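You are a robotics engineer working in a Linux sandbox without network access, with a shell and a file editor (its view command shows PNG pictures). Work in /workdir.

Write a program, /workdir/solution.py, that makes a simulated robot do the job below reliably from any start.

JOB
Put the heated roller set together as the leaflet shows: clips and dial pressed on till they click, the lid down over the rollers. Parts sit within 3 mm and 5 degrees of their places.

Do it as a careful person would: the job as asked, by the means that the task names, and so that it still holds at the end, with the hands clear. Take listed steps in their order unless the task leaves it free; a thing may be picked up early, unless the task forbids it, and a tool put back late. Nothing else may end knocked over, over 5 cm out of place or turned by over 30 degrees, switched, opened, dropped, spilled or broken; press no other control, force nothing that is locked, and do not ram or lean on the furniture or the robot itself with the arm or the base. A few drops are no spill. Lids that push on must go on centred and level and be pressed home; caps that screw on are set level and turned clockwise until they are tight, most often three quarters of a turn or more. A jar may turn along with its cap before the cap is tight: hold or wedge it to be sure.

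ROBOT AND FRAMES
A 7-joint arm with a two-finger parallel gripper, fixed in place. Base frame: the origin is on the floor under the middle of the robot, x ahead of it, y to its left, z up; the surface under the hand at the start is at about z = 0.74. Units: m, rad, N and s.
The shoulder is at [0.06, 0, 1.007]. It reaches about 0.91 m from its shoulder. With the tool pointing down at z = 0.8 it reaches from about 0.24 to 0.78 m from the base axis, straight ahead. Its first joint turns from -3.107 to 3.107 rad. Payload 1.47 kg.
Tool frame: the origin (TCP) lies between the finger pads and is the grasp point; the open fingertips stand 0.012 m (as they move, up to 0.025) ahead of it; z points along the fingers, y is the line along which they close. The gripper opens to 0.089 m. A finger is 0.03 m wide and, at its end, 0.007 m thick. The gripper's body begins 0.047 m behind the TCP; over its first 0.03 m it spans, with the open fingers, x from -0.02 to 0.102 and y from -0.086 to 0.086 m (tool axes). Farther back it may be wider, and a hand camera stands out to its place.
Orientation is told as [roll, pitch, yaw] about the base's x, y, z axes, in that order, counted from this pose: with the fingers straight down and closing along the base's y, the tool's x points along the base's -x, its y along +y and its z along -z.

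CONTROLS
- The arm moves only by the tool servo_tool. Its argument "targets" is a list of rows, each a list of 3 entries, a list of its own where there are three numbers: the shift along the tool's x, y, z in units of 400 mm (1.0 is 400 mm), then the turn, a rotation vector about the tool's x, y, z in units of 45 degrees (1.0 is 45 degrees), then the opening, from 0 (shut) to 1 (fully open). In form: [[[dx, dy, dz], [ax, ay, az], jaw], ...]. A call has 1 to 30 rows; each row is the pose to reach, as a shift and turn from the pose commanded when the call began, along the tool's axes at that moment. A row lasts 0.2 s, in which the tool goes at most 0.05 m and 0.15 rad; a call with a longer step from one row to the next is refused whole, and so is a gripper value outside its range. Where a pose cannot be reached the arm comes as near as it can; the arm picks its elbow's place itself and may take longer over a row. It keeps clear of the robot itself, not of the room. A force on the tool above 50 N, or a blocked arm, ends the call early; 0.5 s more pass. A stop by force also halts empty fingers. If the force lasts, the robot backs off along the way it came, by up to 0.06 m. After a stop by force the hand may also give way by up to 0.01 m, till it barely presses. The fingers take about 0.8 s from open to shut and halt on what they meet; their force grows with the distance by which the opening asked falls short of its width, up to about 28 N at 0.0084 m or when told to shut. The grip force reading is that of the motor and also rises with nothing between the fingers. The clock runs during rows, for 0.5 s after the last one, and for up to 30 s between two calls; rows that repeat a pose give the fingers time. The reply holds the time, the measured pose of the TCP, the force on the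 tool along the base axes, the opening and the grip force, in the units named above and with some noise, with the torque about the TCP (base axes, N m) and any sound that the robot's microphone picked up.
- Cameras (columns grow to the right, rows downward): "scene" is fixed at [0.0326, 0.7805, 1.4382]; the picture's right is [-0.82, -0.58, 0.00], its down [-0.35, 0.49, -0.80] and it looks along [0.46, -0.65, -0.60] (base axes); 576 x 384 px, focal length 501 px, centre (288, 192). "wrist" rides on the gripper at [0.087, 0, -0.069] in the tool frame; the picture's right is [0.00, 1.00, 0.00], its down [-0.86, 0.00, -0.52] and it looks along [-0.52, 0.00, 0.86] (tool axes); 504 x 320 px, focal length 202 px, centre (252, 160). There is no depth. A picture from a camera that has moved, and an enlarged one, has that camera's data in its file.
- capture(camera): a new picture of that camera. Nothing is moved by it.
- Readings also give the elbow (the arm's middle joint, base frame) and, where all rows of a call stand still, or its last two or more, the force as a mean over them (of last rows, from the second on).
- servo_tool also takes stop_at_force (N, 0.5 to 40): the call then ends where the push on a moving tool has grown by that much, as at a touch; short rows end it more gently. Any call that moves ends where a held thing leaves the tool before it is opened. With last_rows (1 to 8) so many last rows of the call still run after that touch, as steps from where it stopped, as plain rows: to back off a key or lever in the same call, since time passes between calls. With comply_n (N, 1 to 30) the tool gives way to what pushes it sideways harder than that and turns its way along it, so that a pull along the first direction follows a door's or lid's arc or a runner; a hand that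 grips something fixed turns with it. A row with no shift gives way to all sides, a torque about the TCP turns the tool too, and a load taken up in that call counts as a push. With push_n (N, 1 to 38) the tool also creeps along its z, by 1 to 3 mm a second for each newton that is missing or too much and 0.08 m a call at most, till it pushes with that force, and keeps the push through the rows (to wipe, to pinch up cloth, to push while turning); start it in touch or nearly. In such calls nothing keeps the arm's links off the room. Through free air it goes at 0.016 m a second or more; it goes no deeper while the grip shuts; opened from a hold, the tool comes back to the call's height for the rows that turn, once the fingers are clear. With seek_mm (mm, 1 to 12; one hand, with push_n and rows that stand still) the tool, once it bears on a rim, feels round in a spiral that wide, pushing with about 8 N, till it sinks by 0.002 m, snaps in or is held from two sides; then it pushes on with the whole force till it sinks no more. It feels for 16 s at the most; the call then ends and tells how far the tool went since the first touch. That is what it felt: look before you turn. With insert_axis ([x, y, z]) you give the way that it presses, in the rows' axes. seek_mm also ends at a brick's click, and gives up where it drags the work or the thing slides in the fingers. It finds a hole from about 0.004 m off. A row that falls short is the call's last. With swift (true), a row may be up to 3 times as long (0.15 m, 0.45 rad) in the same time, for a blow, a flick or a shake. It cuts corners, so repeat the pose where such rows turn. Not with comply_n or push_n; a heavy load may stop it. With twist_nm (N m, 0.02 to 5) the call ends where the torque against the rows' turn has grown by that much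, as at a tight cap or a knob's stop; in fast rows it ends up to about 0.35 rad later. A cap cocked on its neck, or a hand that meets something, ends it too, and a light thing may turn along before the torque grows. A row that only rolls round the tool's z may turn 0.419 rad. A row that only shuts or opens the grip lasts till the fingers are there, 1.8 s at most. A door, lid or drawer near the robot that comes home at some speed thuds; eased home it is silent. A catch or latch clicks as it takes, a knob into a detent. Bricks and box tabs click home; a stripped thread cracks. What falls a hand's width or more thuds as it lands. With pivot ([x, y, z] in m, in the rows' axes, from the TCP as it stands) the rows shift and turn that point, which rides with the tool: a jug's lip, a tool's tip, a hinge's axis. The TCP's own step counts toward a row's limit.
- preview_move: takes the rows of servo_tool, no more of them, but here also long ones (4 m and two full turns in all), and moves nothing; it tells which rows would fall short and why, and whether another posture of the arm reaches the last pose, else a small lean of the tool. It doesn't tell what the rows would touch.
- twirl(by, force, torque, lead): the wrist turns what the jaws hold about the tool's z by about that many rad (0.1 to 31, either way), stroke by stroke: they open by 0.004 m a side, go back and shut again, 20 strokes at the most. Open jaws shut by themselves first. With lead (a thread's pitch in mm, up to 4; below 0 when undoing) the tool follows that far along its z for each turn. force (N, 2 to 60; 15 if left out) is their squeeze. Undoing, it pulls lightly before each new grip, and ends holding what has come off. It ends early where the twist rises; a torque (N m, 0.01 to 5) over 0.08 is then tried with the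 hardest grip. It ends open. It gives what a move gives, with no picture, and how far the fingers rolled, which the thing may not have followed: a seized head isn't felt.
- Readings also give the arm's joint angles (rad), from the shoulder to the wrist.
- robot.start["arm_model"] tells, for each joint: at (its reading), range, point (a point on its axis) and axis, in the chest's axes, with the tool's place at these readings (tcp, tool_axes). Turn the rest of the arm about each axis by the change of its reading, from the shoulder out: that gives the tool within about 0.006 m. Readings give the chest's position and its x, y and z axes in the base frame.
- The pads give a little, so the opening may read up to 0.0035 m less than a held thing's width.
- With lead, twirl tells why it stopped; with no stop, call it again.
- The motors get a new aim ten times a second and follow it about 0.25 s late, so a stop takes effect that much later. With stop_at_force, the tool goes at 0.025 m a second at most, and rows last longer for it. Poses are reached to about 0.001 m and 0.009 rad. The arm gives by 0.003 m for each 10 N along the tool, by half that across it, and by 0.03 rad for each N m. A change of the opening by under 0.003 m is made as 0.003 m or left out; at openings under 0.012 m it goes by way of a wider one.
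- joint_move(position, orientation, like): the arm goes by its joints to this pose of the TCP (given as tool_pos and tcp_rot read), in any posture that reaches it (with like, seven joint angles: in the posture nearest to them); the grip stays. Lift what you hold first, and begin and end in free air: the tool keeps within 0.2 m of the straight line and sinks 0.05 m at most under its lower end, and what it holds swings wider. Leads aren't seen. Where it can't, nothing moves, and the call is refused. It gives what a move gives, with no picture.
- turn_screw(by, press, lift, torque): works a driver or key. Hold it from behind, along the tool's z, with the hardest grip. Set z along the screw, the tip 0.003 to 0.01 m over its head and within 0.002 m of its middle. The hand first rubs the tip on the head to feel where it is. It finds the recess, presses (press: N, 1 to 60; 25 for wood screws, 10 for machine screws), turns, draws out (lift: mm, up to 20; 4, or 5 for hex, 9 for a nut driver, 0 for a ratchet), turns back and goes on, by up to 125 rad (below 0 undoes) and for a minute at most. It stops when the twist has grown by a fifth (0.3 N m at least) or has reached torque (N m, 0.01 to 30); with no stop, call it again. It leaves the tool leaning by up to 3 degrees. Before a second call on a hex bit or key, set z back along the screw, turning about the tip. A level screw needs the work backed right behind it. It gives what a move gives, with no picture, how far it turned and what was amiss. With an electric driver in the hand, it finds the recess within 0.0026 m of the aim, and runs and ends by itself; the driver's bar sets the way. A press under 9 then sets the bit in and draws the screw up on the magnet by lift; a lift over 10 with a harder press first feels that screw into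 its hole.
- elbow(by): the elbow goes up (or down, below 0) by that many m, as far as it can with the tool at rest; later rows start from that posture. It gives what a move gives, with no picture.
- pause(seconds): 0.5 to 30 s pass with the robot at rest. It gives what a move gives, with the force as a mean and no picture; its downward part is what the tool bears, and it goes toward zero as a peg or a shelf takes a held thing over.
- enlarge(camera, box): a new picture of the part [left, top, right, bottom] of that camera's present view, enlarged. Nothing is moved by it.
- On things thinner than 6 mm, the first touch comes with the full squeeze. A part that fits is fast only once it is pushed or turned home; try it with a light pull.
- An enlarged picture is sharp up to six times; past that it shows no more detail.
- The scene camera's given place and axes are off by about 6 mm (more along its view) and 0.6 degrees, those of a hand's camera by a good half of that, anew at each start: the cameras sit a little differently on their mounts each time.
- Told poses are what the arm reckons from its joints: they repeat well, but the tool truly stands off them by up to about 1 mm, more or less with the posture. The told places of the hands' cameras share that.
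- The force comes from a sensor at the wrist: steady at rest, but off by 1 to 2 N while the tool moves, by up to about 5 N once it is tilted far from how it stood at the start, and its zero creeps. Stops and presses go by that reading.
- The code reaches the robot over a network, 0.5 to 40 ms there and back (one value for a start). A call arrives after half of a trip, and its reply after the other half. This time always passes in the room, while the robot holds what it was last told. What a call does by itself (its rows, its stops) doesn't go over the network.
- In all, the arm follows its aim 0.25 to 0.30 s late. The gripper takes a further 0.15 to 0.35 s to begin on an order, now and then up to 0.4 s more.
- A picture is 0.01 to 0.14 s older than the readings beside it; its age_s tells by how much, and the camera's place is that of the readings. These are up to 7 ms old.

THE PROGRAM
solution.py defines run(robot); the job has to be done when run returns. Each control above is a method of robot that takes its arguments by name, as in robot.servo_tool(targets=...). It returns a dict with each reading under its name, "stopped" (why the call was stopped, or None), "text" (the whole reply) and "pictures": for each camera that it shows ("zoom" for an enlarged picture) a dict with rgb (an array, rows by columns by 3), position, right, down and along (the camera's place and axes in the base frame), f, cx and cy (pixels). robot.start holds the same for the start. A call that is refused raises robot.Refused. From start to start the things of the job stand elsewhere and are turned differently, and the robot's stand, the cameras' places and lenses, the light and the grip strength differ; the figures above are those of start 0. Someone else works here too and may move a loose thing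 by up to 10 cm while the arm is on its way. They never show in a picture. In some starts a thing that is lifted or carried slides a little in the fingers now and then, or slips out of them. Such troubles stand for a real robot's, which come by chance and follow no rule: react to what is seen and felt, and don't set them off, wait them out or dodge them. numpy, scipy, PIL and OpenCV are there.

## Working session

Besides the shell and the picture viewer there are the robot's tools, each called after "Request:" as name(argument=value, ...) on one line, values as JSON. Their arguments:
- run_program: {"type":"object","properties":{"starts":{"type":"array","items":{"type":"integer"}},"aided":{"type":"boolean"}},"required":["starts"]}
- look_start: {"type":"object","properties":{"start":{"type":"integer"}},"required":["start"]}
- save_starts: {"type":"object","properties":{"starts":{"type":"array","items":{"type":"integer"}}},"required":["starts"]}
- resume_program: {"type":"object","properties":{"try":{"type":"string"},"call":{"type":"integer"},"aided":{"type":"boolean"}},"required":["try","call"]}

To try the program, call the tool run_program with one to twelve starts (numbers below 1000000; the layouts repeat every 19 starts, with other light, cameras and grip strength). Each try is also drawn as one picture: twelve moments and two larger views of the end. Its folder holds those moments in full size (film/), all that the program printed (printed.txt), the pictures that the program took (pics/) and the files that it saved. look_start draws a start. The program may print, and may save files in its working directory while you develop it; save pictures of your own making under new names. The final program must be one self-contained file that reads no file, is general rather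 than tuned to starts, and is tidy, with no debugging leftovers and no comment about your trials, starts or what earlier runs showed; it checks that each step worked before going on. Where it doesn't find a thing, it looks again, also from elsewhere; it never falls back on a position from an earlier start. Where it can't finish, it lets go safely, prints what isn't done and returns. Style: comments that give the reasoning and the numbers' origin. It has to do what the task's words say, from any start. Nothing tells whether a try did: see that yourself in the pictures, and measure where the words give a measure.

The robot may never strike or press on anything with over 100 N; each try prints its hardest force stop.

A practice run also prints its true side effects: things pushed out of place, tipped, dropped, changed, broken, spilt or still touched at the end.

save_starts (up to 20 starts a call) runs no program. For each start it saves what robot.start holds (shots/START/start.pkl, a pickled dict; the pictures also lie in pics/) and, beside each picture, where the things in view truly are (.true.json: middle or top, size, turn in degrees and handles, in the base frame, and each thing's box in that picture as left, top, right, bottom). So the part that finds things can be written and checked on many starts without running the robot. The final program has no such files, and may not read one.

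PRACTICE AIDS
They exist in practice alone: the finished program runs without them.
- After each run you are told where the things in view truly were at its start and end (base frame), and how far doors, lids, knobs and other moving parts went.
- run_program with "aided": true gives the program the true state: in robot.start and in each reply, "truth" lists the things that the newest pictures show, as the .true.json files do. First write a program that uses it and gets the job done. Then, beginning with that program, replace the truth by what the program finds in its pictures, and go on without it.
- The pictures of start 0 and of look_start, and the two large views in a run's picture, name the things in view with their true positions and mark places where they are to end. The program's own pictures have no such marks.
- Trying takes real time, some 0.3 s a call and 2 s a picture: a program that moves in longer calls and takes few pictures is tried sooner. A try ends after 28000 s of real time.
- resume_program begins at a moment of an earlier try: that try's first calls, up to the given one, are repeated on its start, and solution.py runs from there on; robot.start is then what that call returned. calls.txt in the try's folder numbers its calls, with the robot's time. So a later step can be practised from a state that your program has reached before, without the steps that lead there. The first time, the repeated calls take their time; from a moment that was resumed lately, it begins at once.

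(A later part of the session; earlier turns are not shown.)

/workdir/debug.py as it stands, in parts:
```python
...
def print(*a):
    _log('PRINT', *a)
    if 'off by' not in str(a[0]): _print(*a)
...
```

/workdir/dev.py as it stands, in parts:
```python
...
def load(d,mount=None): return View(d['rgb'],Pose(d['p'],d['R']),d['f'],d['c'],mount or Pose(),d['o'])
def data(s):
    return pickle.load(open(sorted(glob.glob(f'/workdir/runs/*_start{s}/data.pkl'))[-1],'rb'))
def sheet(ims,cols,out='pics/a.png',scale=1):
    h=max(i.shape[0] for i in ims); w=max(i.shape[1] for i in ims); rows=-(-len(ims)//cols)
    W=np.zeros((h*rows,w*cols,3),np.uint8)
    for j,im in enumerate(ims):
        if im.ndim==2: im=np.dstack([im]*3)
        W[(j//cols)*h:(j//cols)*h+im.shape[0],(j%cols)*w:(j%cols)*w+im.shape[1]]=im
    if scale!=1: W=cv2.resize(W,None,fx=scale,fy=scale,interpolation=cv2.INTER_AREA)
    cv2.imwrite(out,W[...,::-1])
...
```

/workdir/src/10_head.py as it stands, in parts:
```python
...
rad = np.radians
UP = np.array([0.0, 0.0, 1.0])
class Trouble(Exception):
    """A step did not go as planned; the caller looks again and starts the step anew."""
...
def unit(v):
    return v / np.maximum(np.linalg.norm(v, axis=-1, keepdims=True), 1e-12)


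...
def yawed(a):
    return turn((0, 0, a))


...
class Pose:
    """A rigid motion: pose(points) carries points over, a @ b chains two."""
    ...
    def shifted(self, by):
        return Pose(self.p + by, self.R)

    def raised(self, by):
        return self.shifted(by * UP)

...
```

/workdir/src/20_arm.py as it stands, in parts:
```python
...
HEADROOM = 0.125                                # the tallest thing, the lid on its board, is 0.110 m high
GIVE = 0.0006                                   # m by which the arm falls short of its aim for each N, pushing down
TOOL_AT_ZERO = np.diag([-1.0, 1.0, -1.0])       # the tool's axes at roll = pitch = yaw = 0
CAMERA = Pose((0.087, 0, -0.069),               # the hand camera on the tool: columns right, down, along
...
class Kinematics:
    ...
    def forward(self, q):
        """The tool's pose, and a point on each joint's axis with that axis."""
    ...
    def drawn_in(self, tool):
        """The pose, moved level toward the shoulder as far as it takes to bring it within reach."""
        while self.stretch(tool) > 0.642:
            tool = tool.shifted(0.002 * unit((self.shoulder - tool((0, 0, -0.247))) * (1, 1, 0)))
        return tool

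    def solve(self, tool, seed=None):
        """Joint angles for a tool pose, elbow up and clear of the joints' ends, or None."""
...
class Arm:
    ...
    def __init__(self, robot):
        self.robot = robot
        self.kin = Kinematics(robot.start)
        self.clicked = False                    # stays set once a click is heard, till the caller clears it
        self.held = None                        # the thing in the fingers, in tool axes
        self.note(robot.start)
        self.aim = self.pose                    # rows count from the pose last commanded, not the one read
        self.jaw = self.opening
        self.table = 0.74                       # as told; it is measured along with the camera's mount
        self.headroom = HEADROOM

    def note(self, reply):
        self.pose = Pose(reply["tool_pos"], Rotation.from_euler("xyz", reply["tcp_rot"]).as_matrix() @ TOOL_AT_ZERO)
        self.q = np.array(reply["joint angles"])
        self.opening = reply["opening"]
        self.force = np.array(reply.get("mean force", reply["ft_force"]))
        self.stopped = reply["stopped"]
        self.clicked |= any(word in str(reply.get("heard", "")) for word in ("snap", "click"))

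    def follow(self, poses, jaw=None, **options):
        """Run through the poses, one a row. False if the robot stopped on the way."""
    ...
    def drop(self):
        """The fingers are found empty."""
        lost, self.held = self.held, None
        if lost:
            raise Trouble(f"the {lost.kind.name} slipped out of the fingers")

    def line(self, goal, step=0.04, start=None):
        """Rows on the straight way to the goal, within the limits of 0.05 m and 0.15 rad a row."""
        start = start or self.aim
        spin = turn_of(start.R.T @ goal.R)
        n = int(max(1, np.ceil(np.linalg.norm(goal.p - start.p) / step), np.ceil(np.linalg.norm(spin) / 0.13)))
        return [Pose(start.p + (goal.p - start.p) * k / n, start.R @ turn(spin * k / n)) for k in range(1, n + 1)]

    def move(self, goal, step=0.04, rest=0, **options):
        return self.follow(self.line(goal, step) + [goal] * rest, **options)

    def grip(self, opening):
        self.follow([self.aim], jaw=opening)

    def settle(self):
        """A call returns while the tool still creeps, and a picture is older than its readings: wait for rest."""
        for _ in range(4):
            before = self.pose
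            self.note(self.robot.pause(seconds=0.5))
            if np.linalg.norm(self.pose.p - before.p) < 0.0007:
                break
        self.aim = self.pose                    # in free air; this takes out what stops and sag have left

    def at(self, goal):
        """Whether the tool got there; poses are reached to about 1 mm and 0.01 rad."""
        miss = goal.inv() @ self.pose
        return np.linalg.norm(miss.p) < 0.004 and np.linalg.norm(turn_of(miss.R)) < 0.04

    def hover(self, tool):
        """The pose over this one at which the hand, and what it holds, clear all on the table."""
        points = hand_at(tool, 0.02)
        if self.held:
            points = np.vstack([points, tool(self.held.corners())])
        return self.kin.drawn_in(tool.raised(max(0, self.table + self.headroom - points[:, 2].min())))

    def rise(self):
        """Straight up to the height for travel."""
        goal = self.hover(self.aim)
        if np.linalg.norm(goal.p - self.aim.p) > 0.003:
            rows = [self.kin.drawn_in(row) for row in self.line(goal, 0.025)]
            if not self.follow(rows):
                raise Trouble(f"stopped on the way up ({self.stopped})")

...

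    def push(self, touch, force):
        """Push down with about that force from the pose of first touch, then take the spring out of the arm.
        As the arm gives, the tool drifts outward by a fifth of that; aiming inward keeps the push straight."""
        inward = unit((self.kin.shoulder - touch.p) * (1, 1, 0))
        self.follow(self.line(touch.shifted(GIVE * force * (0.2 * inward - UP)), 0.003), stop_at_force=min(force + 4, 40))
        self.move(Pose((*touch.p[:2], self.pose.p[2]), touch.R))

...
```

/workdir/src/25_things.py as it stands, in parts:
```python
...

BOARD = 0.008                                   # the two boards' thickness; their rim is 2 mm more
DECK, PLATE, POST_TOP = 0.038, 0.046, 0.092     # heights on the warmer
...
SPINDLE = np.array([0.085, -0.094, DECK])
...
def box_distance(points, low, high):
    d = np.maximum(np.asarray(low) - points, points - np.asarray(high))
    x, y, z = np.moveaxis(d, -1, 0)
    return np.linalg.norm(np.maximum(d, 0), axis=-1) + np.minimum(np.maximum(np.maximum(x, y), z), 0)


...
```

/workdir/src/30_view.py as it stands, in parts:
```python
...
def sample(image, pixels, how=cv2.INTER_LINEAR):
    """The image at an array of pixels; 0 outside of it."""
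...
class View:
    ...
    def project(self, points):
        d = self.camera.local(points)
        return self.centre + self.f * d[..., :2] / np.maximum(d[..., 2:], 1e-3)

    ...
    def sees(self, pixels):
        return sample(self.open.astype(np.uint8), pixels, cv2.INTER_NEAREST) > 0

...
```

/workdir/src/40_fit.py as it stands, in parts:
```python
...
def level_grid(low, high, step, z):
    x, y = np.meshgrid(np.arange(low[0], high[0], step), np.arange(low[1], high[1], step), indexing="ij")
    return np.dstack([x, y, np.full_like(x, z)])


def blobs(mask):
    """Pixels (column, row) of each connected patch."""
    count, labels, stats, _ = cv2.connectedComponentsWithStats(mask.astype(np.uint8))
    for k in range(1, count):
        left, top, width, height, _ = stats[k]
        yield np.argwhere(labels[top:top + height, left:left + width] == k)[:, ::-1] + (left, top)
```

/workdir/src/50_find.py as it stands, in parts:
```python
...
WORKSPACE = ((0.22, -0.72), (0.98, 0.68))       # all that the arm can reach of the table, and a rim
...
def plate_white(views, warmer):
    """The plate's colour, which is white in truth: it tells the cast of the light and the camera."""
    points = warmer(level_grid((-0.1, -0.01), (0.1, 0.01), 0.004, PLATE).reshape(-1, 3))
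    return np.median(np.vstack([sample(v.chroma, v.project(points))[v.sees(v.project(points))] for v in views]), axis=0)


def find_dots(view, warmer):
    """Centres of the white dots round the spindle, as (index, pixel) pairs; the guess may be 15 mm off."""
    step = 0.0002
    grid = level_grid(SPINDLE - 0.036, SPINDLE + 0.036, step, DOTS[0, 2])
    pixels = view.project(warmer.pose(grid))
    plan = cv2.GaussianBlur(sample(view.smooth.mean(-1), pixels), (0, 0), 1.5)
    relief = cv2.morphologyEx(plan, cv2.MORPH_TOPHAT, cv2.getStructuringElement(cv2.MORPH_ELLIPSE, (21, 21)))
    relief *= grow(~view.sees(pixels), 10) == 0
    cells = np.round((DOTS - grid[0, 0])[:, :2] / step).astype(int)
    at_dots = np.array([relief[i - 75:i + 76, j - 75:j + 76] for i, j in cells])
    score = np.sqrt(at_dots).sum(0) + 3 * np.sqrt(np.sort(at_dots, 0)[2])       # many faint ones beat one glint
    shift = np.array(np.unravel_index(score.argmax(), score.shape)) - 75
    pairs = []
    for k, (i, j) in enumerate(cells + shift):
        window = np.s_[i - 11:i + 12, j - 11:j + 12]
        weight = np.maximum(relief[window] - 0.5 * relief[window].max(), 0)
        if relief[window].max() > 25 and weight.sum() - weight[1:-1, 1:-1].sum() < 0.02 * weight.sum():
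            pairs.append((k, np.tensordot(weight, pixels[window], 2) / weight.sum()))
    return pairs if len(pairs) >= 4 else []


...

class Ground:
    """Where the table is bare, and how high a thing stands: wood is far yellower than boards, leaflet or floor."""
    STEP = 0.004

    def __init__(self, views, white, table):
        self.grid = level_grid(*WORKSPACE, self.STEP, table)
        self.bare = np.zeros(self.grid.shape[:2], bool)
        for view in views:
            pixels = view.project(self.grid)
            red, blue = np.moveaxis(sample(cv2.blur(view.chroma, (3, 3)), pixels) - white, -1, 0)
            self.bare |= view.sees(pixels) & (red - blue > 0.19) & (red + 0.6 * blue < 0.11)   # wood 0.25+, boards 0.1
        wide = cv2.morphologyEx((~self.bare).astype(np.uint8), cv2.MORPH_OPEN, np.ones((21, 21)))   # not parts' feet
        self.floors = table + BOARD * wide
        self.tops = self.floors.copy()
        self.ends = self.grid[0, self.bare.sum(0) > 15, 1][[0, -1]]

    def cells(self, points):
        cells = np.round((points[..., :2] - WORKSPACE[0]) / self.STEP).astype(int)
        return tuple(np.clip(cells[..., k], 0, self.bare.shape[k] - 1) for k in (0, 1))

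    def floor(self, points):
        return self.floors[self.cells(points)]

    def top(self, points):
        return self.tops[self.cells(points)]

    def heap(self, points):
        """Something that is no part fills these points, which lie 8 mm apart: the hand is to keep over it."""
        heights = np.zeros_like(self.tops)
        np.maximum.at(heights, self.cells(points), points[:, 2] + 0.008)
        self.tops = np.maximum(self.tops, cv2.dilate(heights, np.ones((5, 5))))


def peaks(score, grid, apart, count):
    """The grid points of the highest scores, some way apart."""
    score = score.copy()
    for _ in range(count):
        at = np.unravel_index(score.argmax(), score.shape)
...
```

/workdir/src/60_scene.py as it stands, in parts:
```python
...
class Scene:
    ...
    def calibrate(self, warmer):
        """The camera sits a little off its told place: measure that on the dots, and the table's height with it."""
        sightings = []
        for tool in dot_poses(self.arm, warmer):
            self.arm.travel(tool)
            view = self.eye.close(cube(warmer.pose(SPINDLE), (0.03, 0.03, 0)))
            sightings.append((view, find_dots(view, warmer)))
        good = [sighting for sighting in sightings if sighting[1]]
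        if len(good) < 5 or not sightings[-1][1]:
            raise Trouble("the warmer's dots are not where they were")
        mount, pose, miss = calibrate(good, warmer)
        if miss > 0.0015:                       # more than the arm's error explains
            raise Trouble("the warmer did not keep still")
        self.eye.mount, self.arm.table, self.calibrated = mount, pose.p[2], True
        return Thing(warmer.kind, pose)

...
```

View /workdir/pics/a.png

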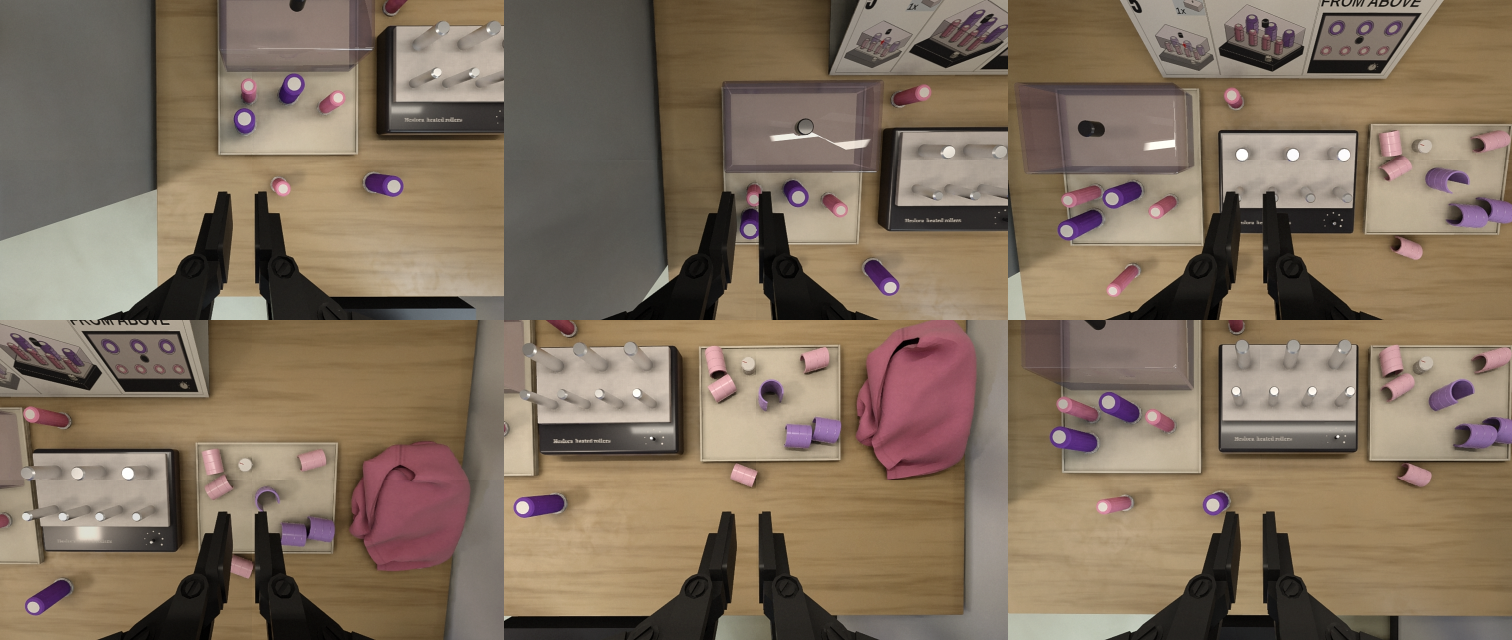

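```bash
cd /workdir && cat exp4.py; cat t_all.py; cat t_pl.py; grep -n "seek\|insert_axis" -r exp*.py | head
```

```text
def _work(self):
    arm = self.arm; kin = arm.kin
    seq = [Pose(*x) for f in (39, 42) for x in _pk.load(open(f'/workdir/seq{f}.pkl', 'rb'))]
    mode = 'J' if arm.pose.p[1] > 0.5 or open('/workdir/mode.txt').read().strip() == 'J' else 'S'
    for goal in seq:
        q0, q1 = arm.q, kin.solve(goal); t0 = _LAST[0]['t'] if _LAST[0] else 0
        if q1 is None: continue
        path = [kin.forward(q0 + (q1 - q0) * k / 12)[0] for k in range(13)]
        H = [hand_at(T, 0.02) for T in path]
        dip = min(H[0][:, 2].min(), H[-1][:, 2].min()) - min(h[:, 2].min() for h in H)
        out = max(h[:, 0].max() for h in H) - max(H[0][:, 0].max(), H[-1][:, 0].max())
        side = max(np.abs(h[:, 1]).max() for h in H) - max(np.abs(H[0][:, 1]).max(), np.abs(H[-1][:, 1]).max())
        note = ''
        if mode == 'J' and dip < 0.03:
            angles = Rotation.from_matrix(goal.R @ TOOL_AT_ZERO).as_euler("xyz")
            try: arm.note(arm.robot.joint_move(position=goal.p.tolist(), orientation=angles.tolist(), like=q1.tolist())); arm.aim = goal
            except arm.robot.Refused as e: note = 'REFUSED ' + str(e)[:200]
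        else:
            n = int(np.ceil(max(np.linalg.norm(goal.p - arm.aim.p) / 0.03, np.abs(q1 - q0).max() / 0.1, 1))); rows = [arm.aim]
            for k in range(1, n): rows += arm.line(arm.hover(kin.forward(q0 + (q1 - q0) * k / n)[0]), 0.048, rows[-1])
            rows += arm.line(goal, 0.048, rows[-1]); arm.follow(rows[1:]); note = 'servo'
        _log(f'{_ang(goal)} dq {np.round(q1 - q0, 1)} dip {dip:.3f} out {out:.3f} side {side:.3f} at {arm.at(goal)} qerr {np.round(arm.q - q1, 1)} t {_LAST[0]["t"] - t0:.1f} {note}')
        if not arm.at(goal): arm.aim = arm.pose
Job.work = _work
exec(open('t_find.py').read())
cal=pickle.load(open('cal.pkl','rb')); ims=[]
what=sys.argv[1]
for s in list(map(int,sys.argv[2:])) or range(29,39):
    d=data(s); c=cal[s]; V=[load(v,Pose(c[0],c[1])) for v in d['survey']]; T=[x for x in map(truth_thing,d['truth']) if x]
    w=Thing(Warmer(),Pose(c[2],c[3])); white=plate_white(V,w.pose); g=Ground(V,white,c[2][2])
    x=find_lid(V,c[2][2]); t=[t for t in T if t.kind is LID][0]
    o=f'{s} lid '+(f'{np.round((x.middle-t.middle)*1000,1)} {np.degrees(wrap(2*(x.pose.yaw-t.pose.yaw))/2):.1f} q{x.quality:.2f}' if x else 'NONE')
    if 'd' in what:
        dial=find_dial(V,white,c[2][2]); o+=f' dial {dial.pose.p} q{dial.quality:.2f} red %.2f'%point_dial(dial,V)[1] if dial else ' NO DIAL'
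        o+=str([t.pose.p for t in T if t.kind is DIAL])
    print(o)
    if 'p' in what:
        parts=[];rest=[]; t0=time.time()
        for col,kinds in (('pink',(SMALL_CLIP,SMALL_ROLLER)),('purple',(LARGE_CLIP,LARGE_ROLLER))):
            p,r=PartSearch(V,white,col,[t]+parts,g).run(kinds); parts+=p; rest.append(r)
        print('   ',[sum(p.kind is k for p in parts) for k in (LARGE_ROLLER,SMALL_ROLLER,LARGE_CLIP,SMALL_CLIP)],'rest',[len(r) for r in rest],'%.1fs'%(time.time()-t0),'minq %.2f'%min(p.quality for p in parts))
        for l in report(parts,T): print('      ',l)
        for p in parts:
            if min(np.linalg.norm(p.middle-t.middle) for t in T if t.kind is p.kind)>0.01: print('      FALSE',p.kind.name,p.middle,'%.2f'%p.quality)
        I=[draw(v,parts) for v in V]
        for im,v in zip(I,V):
            im[~v.open]//=2; im[~v.open,2]+=60
            for u in v.project(np.vstack(rest)): cv2.circle(im,tuple(np.round(u).astype(int).tolist()),0,(0,255,255),-1)
        sheet(I,2,f'pics/f{s}.png',1)
exec(open('t_find.py').read())
cal=pickle.load(open('cal.pkl','rb'))
class R: start=pickle.load(open('/workdir/shots/0/start.pkl','rb'))
def ang(T): return 'L%2.0f tw%4.0f s%.2f'%(np.degrees(np.arccos(min(1,-T.R[2,2]))),np.degrees(wrap(T.yaw-np.arctan2(T.p[1],T.p[0]-.06))),arm.kin.stretch(T))
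import os
for s in list(map(int,sys.argv[2:])) or range(29,39):
    d=data(s); c=cal[s]
    arm=Arm(R); arm.table=c[2][2]; sc=Scene(arm,None); sc.warmer=Pose(c[2],c[3]); K={k.name:k for k in (DIAL,LID,LARGE_ROLLER,SMALL_ROLLER,LARGE_CLIP,SMALL_CLIP)}
    f=f'/tmp/stock{s}.pkl'
    if os.path.exists(f):
        g,L,sc.far=pickle.load(open(f,'rb')); sc.ground=Ground.__new__(Ground); sc.ground.__dict__.update(g); sc.loose=[Thing(K[n],Pose(p,r)) for n,p,r in L]
    else:
        sc.take_stock([load(v,Pose(c[0],c[1])) for v in d['survey']]); pickle.dump((sc.ground.__dict__,[(t.kind.name,t.pose.p,t.pose.R) for t in sc.loose],sc.far),open(f,'wb'))
    out=[]; T0=time.time(); P=Planner(sc,[])
    for step in STEPS:
        while seats:=[x for x in step if x not in sc.filled]:
            parts=[p for p in sc.loose if any(x.takes(p.kind) for x in seats)]
            t0=time.time(); m=P.next_move([p for p in parts if sc.on_warmer(p)] or parts,seats)
            if not m or len(out)>70: print('  NO MOVE',[(p.kind.name,p.middle) for p in sc.loose]); break
            k=m.part.kind; st=Thing(k,m.goal.pose).stance
            if k.name[0]!='d' and 'roller' not in k.name or m.cost>1: out.append(f"{k.name[0]}{k.name.split()[-1][0]}{'' if m.goal.seat else '^_v'[1-st]}{m.cost:.1f}{'' if P.margin==.004 else '!' if P.brush==0 else '!!'}")
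            if sys.argv[1]=='v': print(k.name,m.part.middle[:2],'%.1f'%m.cost,ang(m.part.pose@m.grasp.tool),'->',m.goal.pose.p[:2],ang(m.goal.pose@m.grasp.tool),P.margin,'%.1fs'%(time.time()-t0))
            sc.loose.remove(m.part)
            if m.goal.seat and isinstance(k,Clip) and len(k.twins)==2: sc.loose.append(Thing(k.tried,sc.warmer@m.goal.seat.pose@k.over))
            elif m.goal.seat: sc.filled.append(m.goal.seat)
            else: sc.loose.append(Thing(k,m.goal.pose))
    print(s,'yaw %.0f'%np.degrees(sc.warmer.yaw),' '.join(out),'%.0fs'%(time.time()-T0),flush=True)
```

```bash
cd /workdir && cp -r src src_v1 && python3 - <<'E'
import re
s=open('src/20_arm.py').read()
s=s.replace('''GIVE = 0.0006                                   # m by which the arm falls short of its aim for each N, pushing down
''','')
s=s.replace('''        self.headroom = HEADROOM

    def note''','''        self.headroom = HEADROOM
        self.tare = self.force                  # the force reading in free air

    def note''')
s=s.replace('''        self.force = np.array(reply.get("mean force", reply["ft_force"]))
''','''        self.force = np.array(reply["ft_force"])
''')
s=s.replace('''        self.aim = self.pose                    # in free air; this takes out what stops and sag have left
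''','''        self.aim = self.pose                    # in free air; this takes out what stops and sag have left
        self.tare = self.force
''')
a=s.index('    def push(self, touch, force):')
s=s[:a]+'''    def seek(self):
        """What is held bears on a rim: feel round for the hole, then take the spring out of the arm."""
        self.follow([self.aim] * 2, seek_mm=4, push_n=9, insert_axis=(-UP @ self.aim.R).tolist())
        self.aim = self.pose
        self.move(self.aim.raised(0.006))
        self.settle()

    def push(self, home, force):
        """Push toward the pose home, harder in stages, till something clicks, the force is reached or the tool
        slides 4 mm past. Returns the greatest force. The arm gives by 0.3 to 1 mm a newton and drifts outward
        by a fifth of that; aiming inward keeps the push straight."""
        way = 0.2 * unit((self.kin.shoulder - home.p) * (1, 1, 0)) - UP
        aim, felt = Pose((*home.p[:2], self.pose.p[2]), home.R), [0]
        while not self.clicked and felt[-1] < force and len(felt) < 14 and self.pose.p[2] > home.p[2] - 0.004:
            aim = aim.shifted(way * max(0.0004 * (force - felt[-1]), 0.002))
            if not self.move(aim, 0.003):
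                break
            felt.append((self.force - self.tare)[2])
        self.move(Pose((*home.p[:2], self.pose.p[2]), home.R))
        return max(felt)

    def travel(self, goal, jaw=None):
        """Go to a goal at travelling height, the way that the tool takes when the joints run evenly: that keeps
        them off their ends. Where this way sags, the tool is led along over it in rows."""
        self.rise()
        if jaw is not None and abs(jaw - self.jaw) > 0.001:
            self.grip(jaw)
        q = self.kin.solve(goal)
        if q is None:
            raise Trouble("no posture reaches the pose")
        n = int(np.ceil(max(np.linalg.norm(goal.p - self.aim.p) / 0.03, np.abs(q - self.q).max() / 0.1, 2)))
        way = [self.kin.forward(self.q + (q - self.q) * k / n)[0] for k in range(1, n)]
        over = [self.hover(pose) for pose in way]
        if max(high.p[2] - low.p[2] for high, low in zip(over, way)) > 0.005 or not self.swing(goal, q):
            rows = [self.aim]
            for pose in over + [goal]:
                rows += self.line(pose, 0.048, rows[-1])
            if not self.follow(rows[1:]):
                raise Trouble(f"stopped on the way ({self.stopped})")
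            if np.abs(self.q - q).max() > 0.8:  # the elbow has wandered; by its joints the tool may sag 0.05 m
                high = self.kin.drawn_in(goal.raised(0.06))
                self.move(high)
                self.swing(high, q)
                self.move(goal)
        if not self.at(goal):
            self.settle()
            if not (self.move(goal, rest=1) and self.at(goal)):
                raise Trouble("the arm falls short of the pose")

    def swing(self, goal, q):
        """Go by the joints, into the posture nearest to q. False if the robot declines."""
        angles = Rotation.from_matrix(goal.R @ TOOL_AT_ZERO).as_euler("xyz")
        try:
            self.note(self.robot.joint_move(position=goal.p.tolist(), orientation=angles.tolist(), like=q.tolist()))
        except self.robot.Refused:
            return False
        self.aim = self.pose if self.stopped else goal
        if "left the tool" in str(self.stopped):
            self.drop()
        elif self.stopped:
            raise Trouble(f"stopped on the way ({self.stopped})")
        return not self.stopped
'''
open('src/20_arm.py','w').write(s)

s=open('src/50_find.py').read()
s=s.replace('the guess may be 15 mm off','the guess may be 24 mm off')
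s=s.replace('SPINDLE - 0.036, SPINDLE + 0.036','SPINDLE - 0.045, SPINDLE + 0.045')
s=s.replace('relief[i - 75:i + 76, j - 75:j + 76]','relief[i - 120:i + 121, j - 120:j + 121]').replace('score.shape)) - 75','score.shape)) - 120')
s=s.replace('''        self.floors = table + BOARD * wide
        self.tops = self.floors.copy()
''','''        rims = cv2.morphologyEx(wide, cv2.MORPH_GRADIENT, np.ones((5, 5)))      # 8 mm to either side of a border
        self.floors = table + BOARD * wide
        self.tops = np.where(rims, table + BOARD + RIM, self.floors)
''')
open('src/50_find.py','w').write(s)
s=open('src/25_things.py').read()
s=s.replace('''BOARD = 0.008                                   # the two boards' thickness; their rim is 2 mm more''','''BOARD, RIM = 0.008, 0.002                       # the two boards' thickness, and what their rim adds''')
open('src/25_things.py','w').write(s)
s=open('src/60_scene.py').read()
s=s.replace('(0.03, 0.03, 0)','(0.038, 0.038, 0)')
open('src/60_scene.py','w').write(s)
E
cat > t_x.py <<'E'
from dev import *
ims=[]
for f in ('015_start39/s0526','015_start42/s0060'):
    d=pickle.load(open(f'runs/{f}.pkl','rb')); m=Pose(*d['mount']); views=[load(v,m) for v in d['survey']]
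    white=plate_white(views,Pose(*d['warmer'])); g=Ground(views,white,d['table'])
    for k in (2,3):
        im=views[k].rgb.astype(np.uint8).copy(); sel=g.tops>d['table']+0.009
        P=g.grid[sel]; P[:,2]=g.tops[sel]
        for u in views[k].project(P): cv2.circle(im,tuple(np.round(u).astype(int).tolist()),0,(0,255,0),-1)
        ims.append(im)
sheet(ims,2,scale=0.9)
E
timeout 300 python3 t_x.py
```

```text
(no output)
```

View /workdir/pics/a.png

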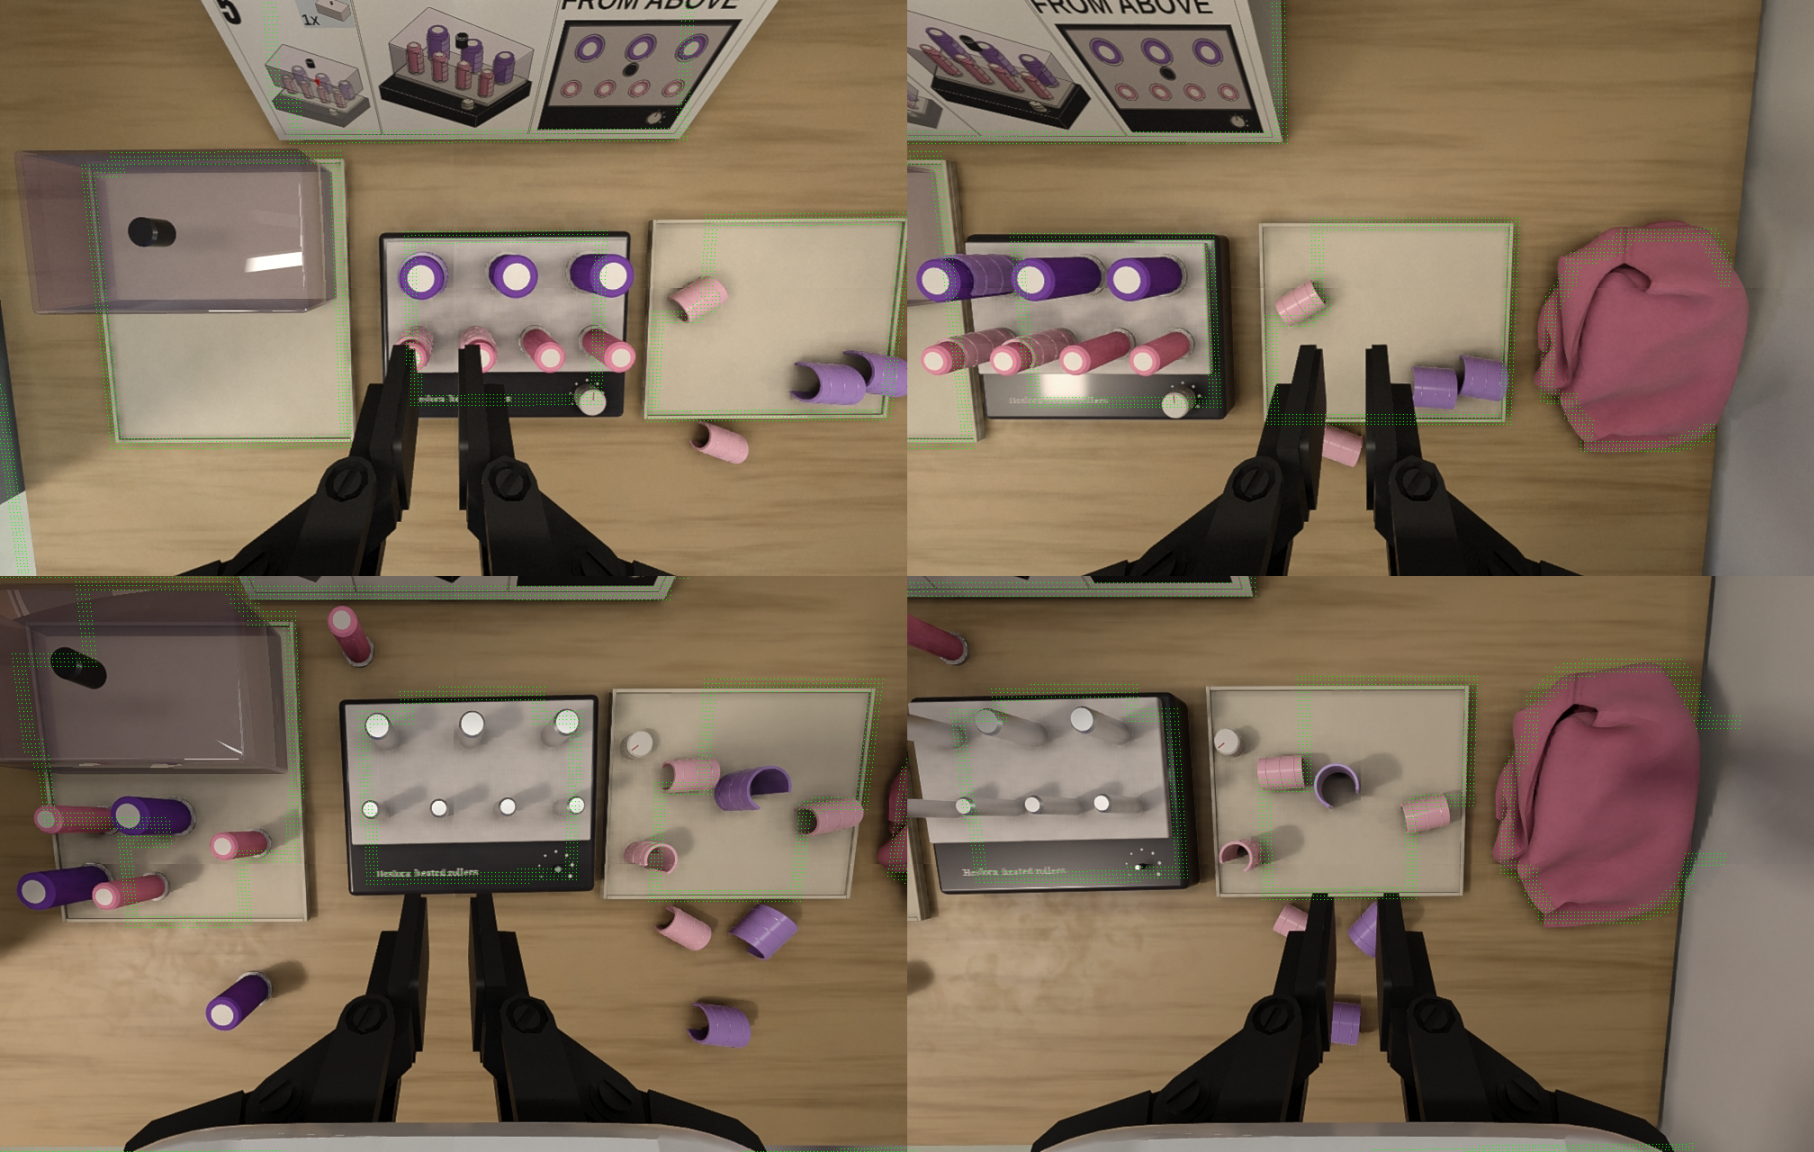

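```bash
cd /workdir && cat > sets.py <<'E'
from dev import *
cal=pickle.load(open('cal.pkl','rb'))
def survey(s):
    """views, warmer pose, table"""
    if isinstance(s,int):
        d=data(s); c=cal[s]; return [load(v,Pose(c[0],c[1])) for v in d['survey']],Pose(c[2],c[3]),c[2][2]
    d=pickle.load(open(f'runs/{s}.pkl','rb')); m=Pose(*d['mount']); return [load(v,m) for v in d['survey']],Pose(*d['warmer']),d['table']
ALL=list(range(29,39))+['015_start39/s0126','015_start40/s0062','015_start42/s0060','015_start41/s0185']
E
cat > t_x.py <<'E'
from sets import *
import warnings; warnings.simplefilter('ignore')
ims=[]
for s in ALL[:12]+ALL[12:13]:
    if s==30: continue
    views,w,table=survey(s); white=plate_white(views,w)
    grid=level_grid(*WORKSPACE,0.004,table+0.004); Y=[]
    for v in views:
        px=v.project(grid); red,blue=np.moveaxis(sample(cv2.blur(v.chroma,(3,3)),px)-white,-1,0)
        Y.append(np.where(v.sees(px)&(red+0.6*blue<0.11),red-blue,np.nan))
    M=np.nanmedian(Y,0); 
    im=cv2.applyColorMap(np.clip(np.nan_to_num(M)/0.6*255,0,255).astype(np.uint8),cv2.COLORMAP_JET)[::-1,::-1,::-1].copy()
    cv2.putText(im,str(s)[-8:],(3,14),0,0.5,(255,255,255),1); ims.append(im)
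sheet(ims,3,scale=1.5)
E
timeout 300 python3 t_x.py
```

```text
(no output)
```

View /workdir/pics/a.png

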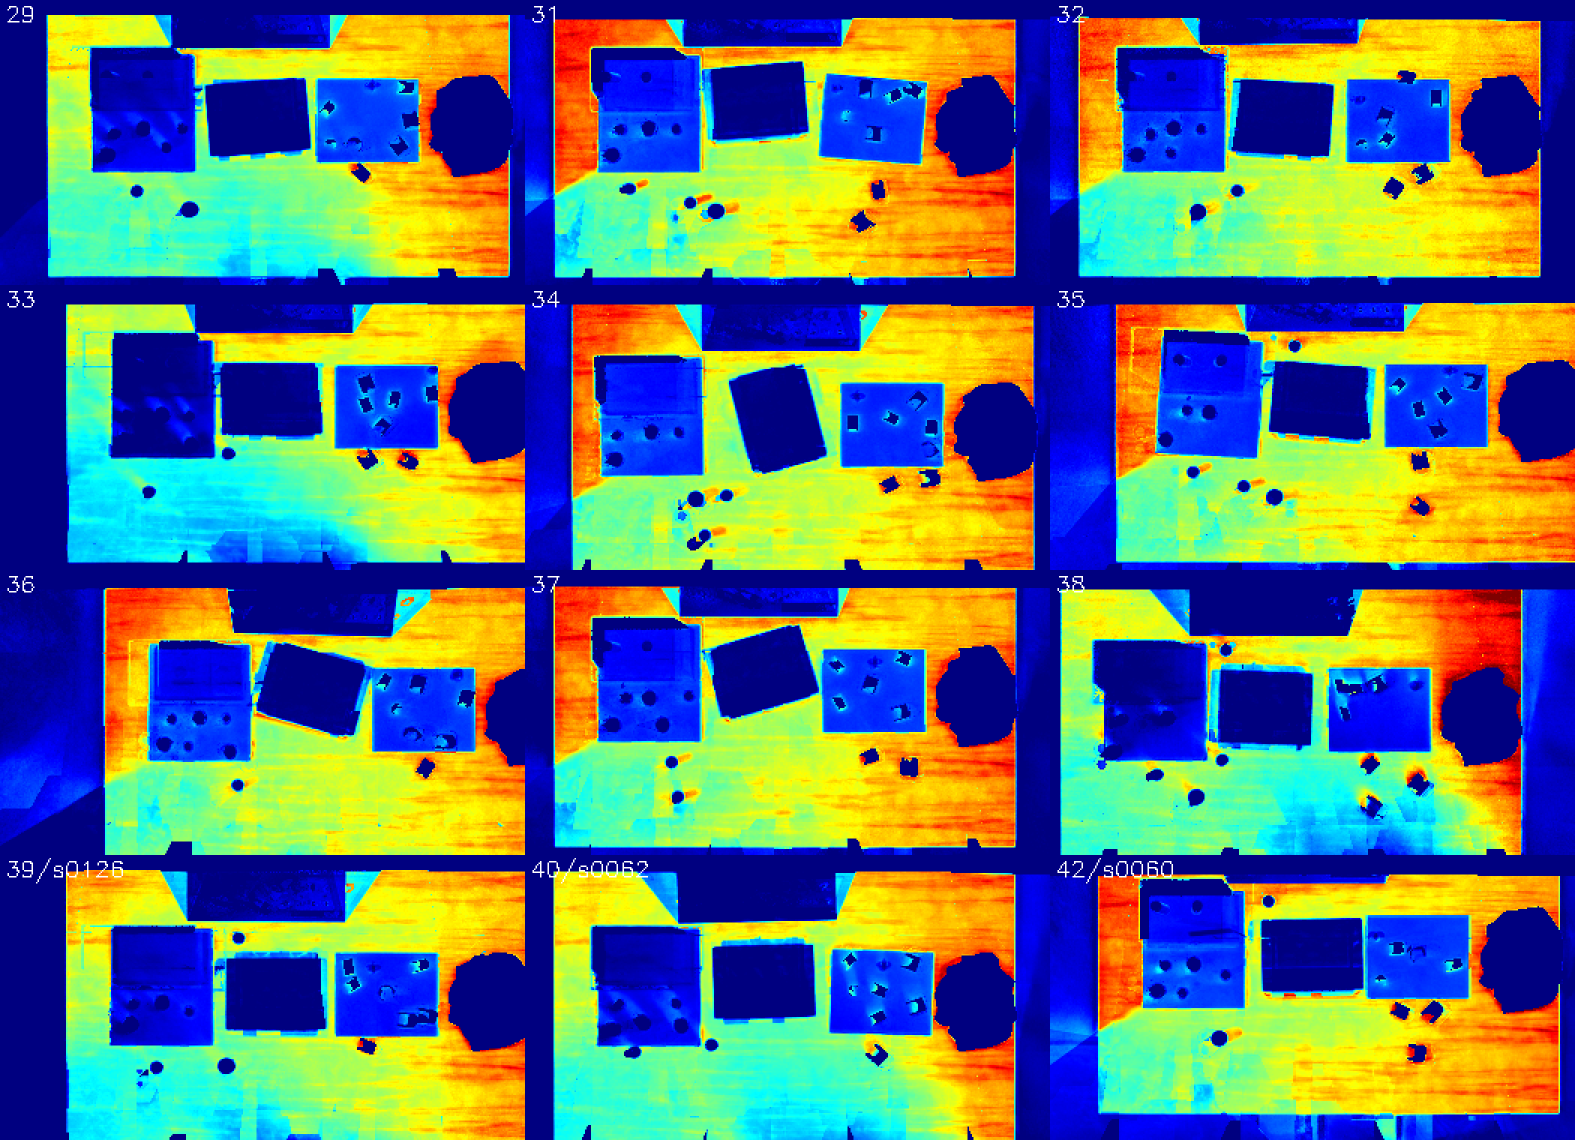

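```bash
cd /workdir && cat > t_x.py <<'E'
from sets import *
# measure the boards' outer edges at 1 mm
for s in (29,34,37,'015_start39/s0526'):
    views,w,table=survey(s); white=plate_white(views,w)
    grid=level_grid(*WORKSPACE,0.001,table+0.010); Y=[]
    for v in views[:6]:
        px=v.project(grid); red,blue=np.moveaxis(sample(v.chroma,px)-white,-1,0)
        Y.append(np.where(v.sees(px)&(red+0.6*blue<0.11),red-blue,np.nan))
    import warnings; warnings.simplefilter('ignore')
    M=np.nan_to_num(np.nanmedian(Y,0)).astype(np.float32)
    B=cv2.morphologyEx((M<0.215).astype(np.uint8),cv2.MORPH_OPEN,np.ones((71,71)))
    for p in blobs(B):
        (c,sz,a)=cv2.minAreaRect(p.astype(np.float32))
        if 200<min(sz) and max(sz)<360: print(s,np.round(np.array(c[::-1])/1000+WORKSPACE[0],3),np.round(sz),round(a,1))
    for x0,x1 in ((0.5,0.58),):
        pass
    if s==29:
        prof=M[int((0.50-.22)*1000):int((0.52-.22)*1000)].mean(0); d=prof[4:]-prof[:-4]
        print([(round((i+2)/1000-.72,3),round(float(d[i]),2)) for i in range(5,len(d)-5) if abs(d[i])>0.07 and abs(d[i])==np.abs(d[i-5:i+6]).max()])
        prof=M[:,int((0.21+.72)*1000):int((0.23+.72)*1000)].mean(1); d=prof[4:]-prof[:-4]
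        print([(round((i+2)/1000+.22,3),round(float(d[i]),2)) for i in range(5,len(d)-5) if abs(d[i])>0.07 and abs(d[i])==np.abs(d[i-5:i+6]).max()])
E
timeout 300 python3 t_x.py
```

```text
29 [ 0.655 -0.317] [237. 219.] 0.0
29 [ 0.663 -0.01 ] [201. 269.] 89.2
[(-0.675, 0.35), (-0.525, 0.24), (-0.31, -0.18), (-0.273, 0.07), (-0.259, 0.09), (0.548, -0.27)]
[(0.243, 0.24), (0.519, -0.2), (0.85, 0.08), (0.931, -0.11)]
34 [0.629 0.345] [318. 285.] 89.4
34 [0.623 0.004] [267. 207.] 75.5
34 [ 0.604 -0.299] [271. 220.] 0.0
37 [0.684 0.351] [328. 287.] 90.0
37 [ 0.655 -0.271] [229. 220.] -0.0
015_start39/s0526 [0.628 0.244] [317. 271.] 90.0
015_start39/s0526 [ 0.605 -0.351] [220. 270.] 90.0
```

```bash
cd /workdir && python3 - <<'E'
s=open('src/25_things.py').read()
s=s.replace('''BOARD, RIM = 0.008, 0.002                       # the two boards' thickness, and what their rim adds
''','''BOARD_HALVES = ((0.16, 0.135), (0.11, 0.135))   # the two boards that most of the parts lie on
BOARD, RIM = 0.008, 0.002                       # their thickness, and what their rim adds
''')
open('src/25_things.py','w').write(s)
s=open('src/50_find.py').read()
a=s.index('class Ground:'); b=s.index('    def cells(self, points):')
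s=s[:a]+'''class Ground:
    """Where the table is bare, and how high a thing stands. Wood is yellower than boards, leaflet or floor: red
    less blue is 0.2 to 0.5 on it, as the light falls, and some 0.2 less on a board beside it."""
    STEP = 0.004

    def __init__(self, views, white, table):
        self.grid = level_grid(*WORKSPACE, self.STEP, table)
        yellow = []
        for view in views:
            pixels = view.project(self.grid + BOARD * UP)
            red, blue = np.moveaxis(sample(cv2.blur(view.chroma, (3, 3)), pixels) - white, -1, 0)
            yellow.append(np.ma.array(red - blue, mask=~view.sees(pixels) | (red + 0.6 * blue > 0.11)))
        yellow = np.ma.array(yellow)
        outside = np.min([self.board(np.ma.median(yellow, 0).filled(0), half) for half in BOARD_HALVES], 0)
        self.bare = (yellow.max(0).filled(0) > 0.19) & (outside > 0)
        self.floors = table + BOARD * (outside < 0)
        self.tops = np.where(np.abs(outside + 0.002) < 0.006, table + BOARD + RIM, self.floors)
        self.ends = self.grid[0, self.bare.sum(0) > 15, 1][[0, -1]]

    def board(self, yellow, half):
        """Find the rectangle with a step in colour along all of its sides; return each cell's distance from it."""
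        local = level_grid((-0.22, -0.22), (0.221, 0.221), self.STEP, 0)
        plan = np.pad(yellow.astype(np.float32), len(local) // 2, "edge")
        found = []
        for yaw in rad(np.arange(-30, 31)):
            points, sides = local @ yawed(yaw), []
            for axis, sign in itertools.product((0, 1), (-1, 1)):
                across = (sign * points[..., axis] - half[axis]) / 0.005
                pattern = across * np.exp(-across ** 2) * (np.abs(points[..., 1 - axis]) < half[1 - axis])
                sides.append(cv2.matchTemplate(plan, (pattern / np.abs(pattern).sum()).astype(np.float32), cv2.TM_CCORR))
            score = np.mean(sides, 0) + np.min(sides, 0)
            at = np.unravel_index(score.argmax(), score.shape)
            found.append((score[at], Pose(self.grid[at], yawed(yaw))))
        pose = max(found, key=lambda f: f[0])[1]
        return box_distance(pose.local(self.grid), (-half[0], -half[1], -1), (*half, 1))

'''+s[b:]
open('src/50_find.py','w').write(s)
E
cat > t_x.py <<'E'
from sets import *
ims=[]
for s in ALL:
    views,w,table=survey(s); white=plate_white(views,w); t=time.time(); g=Ground(views,white,table); t=time.time()-t
    tot=np.zeros(g.grid.shape); n=np.zeros(g.grid.shape[:2])
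    for v in views:
        px=v.project(g.grid+BOARD*UP); m=v.sees(px); tot+=sample(v.rgb.astype(np.float32),px)*m[...,None]; n+=m
    im=(tot/np.maximum(n,1)[...,None]).astype(np.uint8); im[g.tops>table+.009,1]=255
    im=im[::-1,::-1].copy(); cv2.putText(im,str(s)[-8:]+' %.1fs'%t,(3,14),0,0.5,(255,255,255),1); ims.append(im)
sheet(ims,4,scale=1.1)
E
timeout 500 python3 t_x.py
```

```text
(no output)
```

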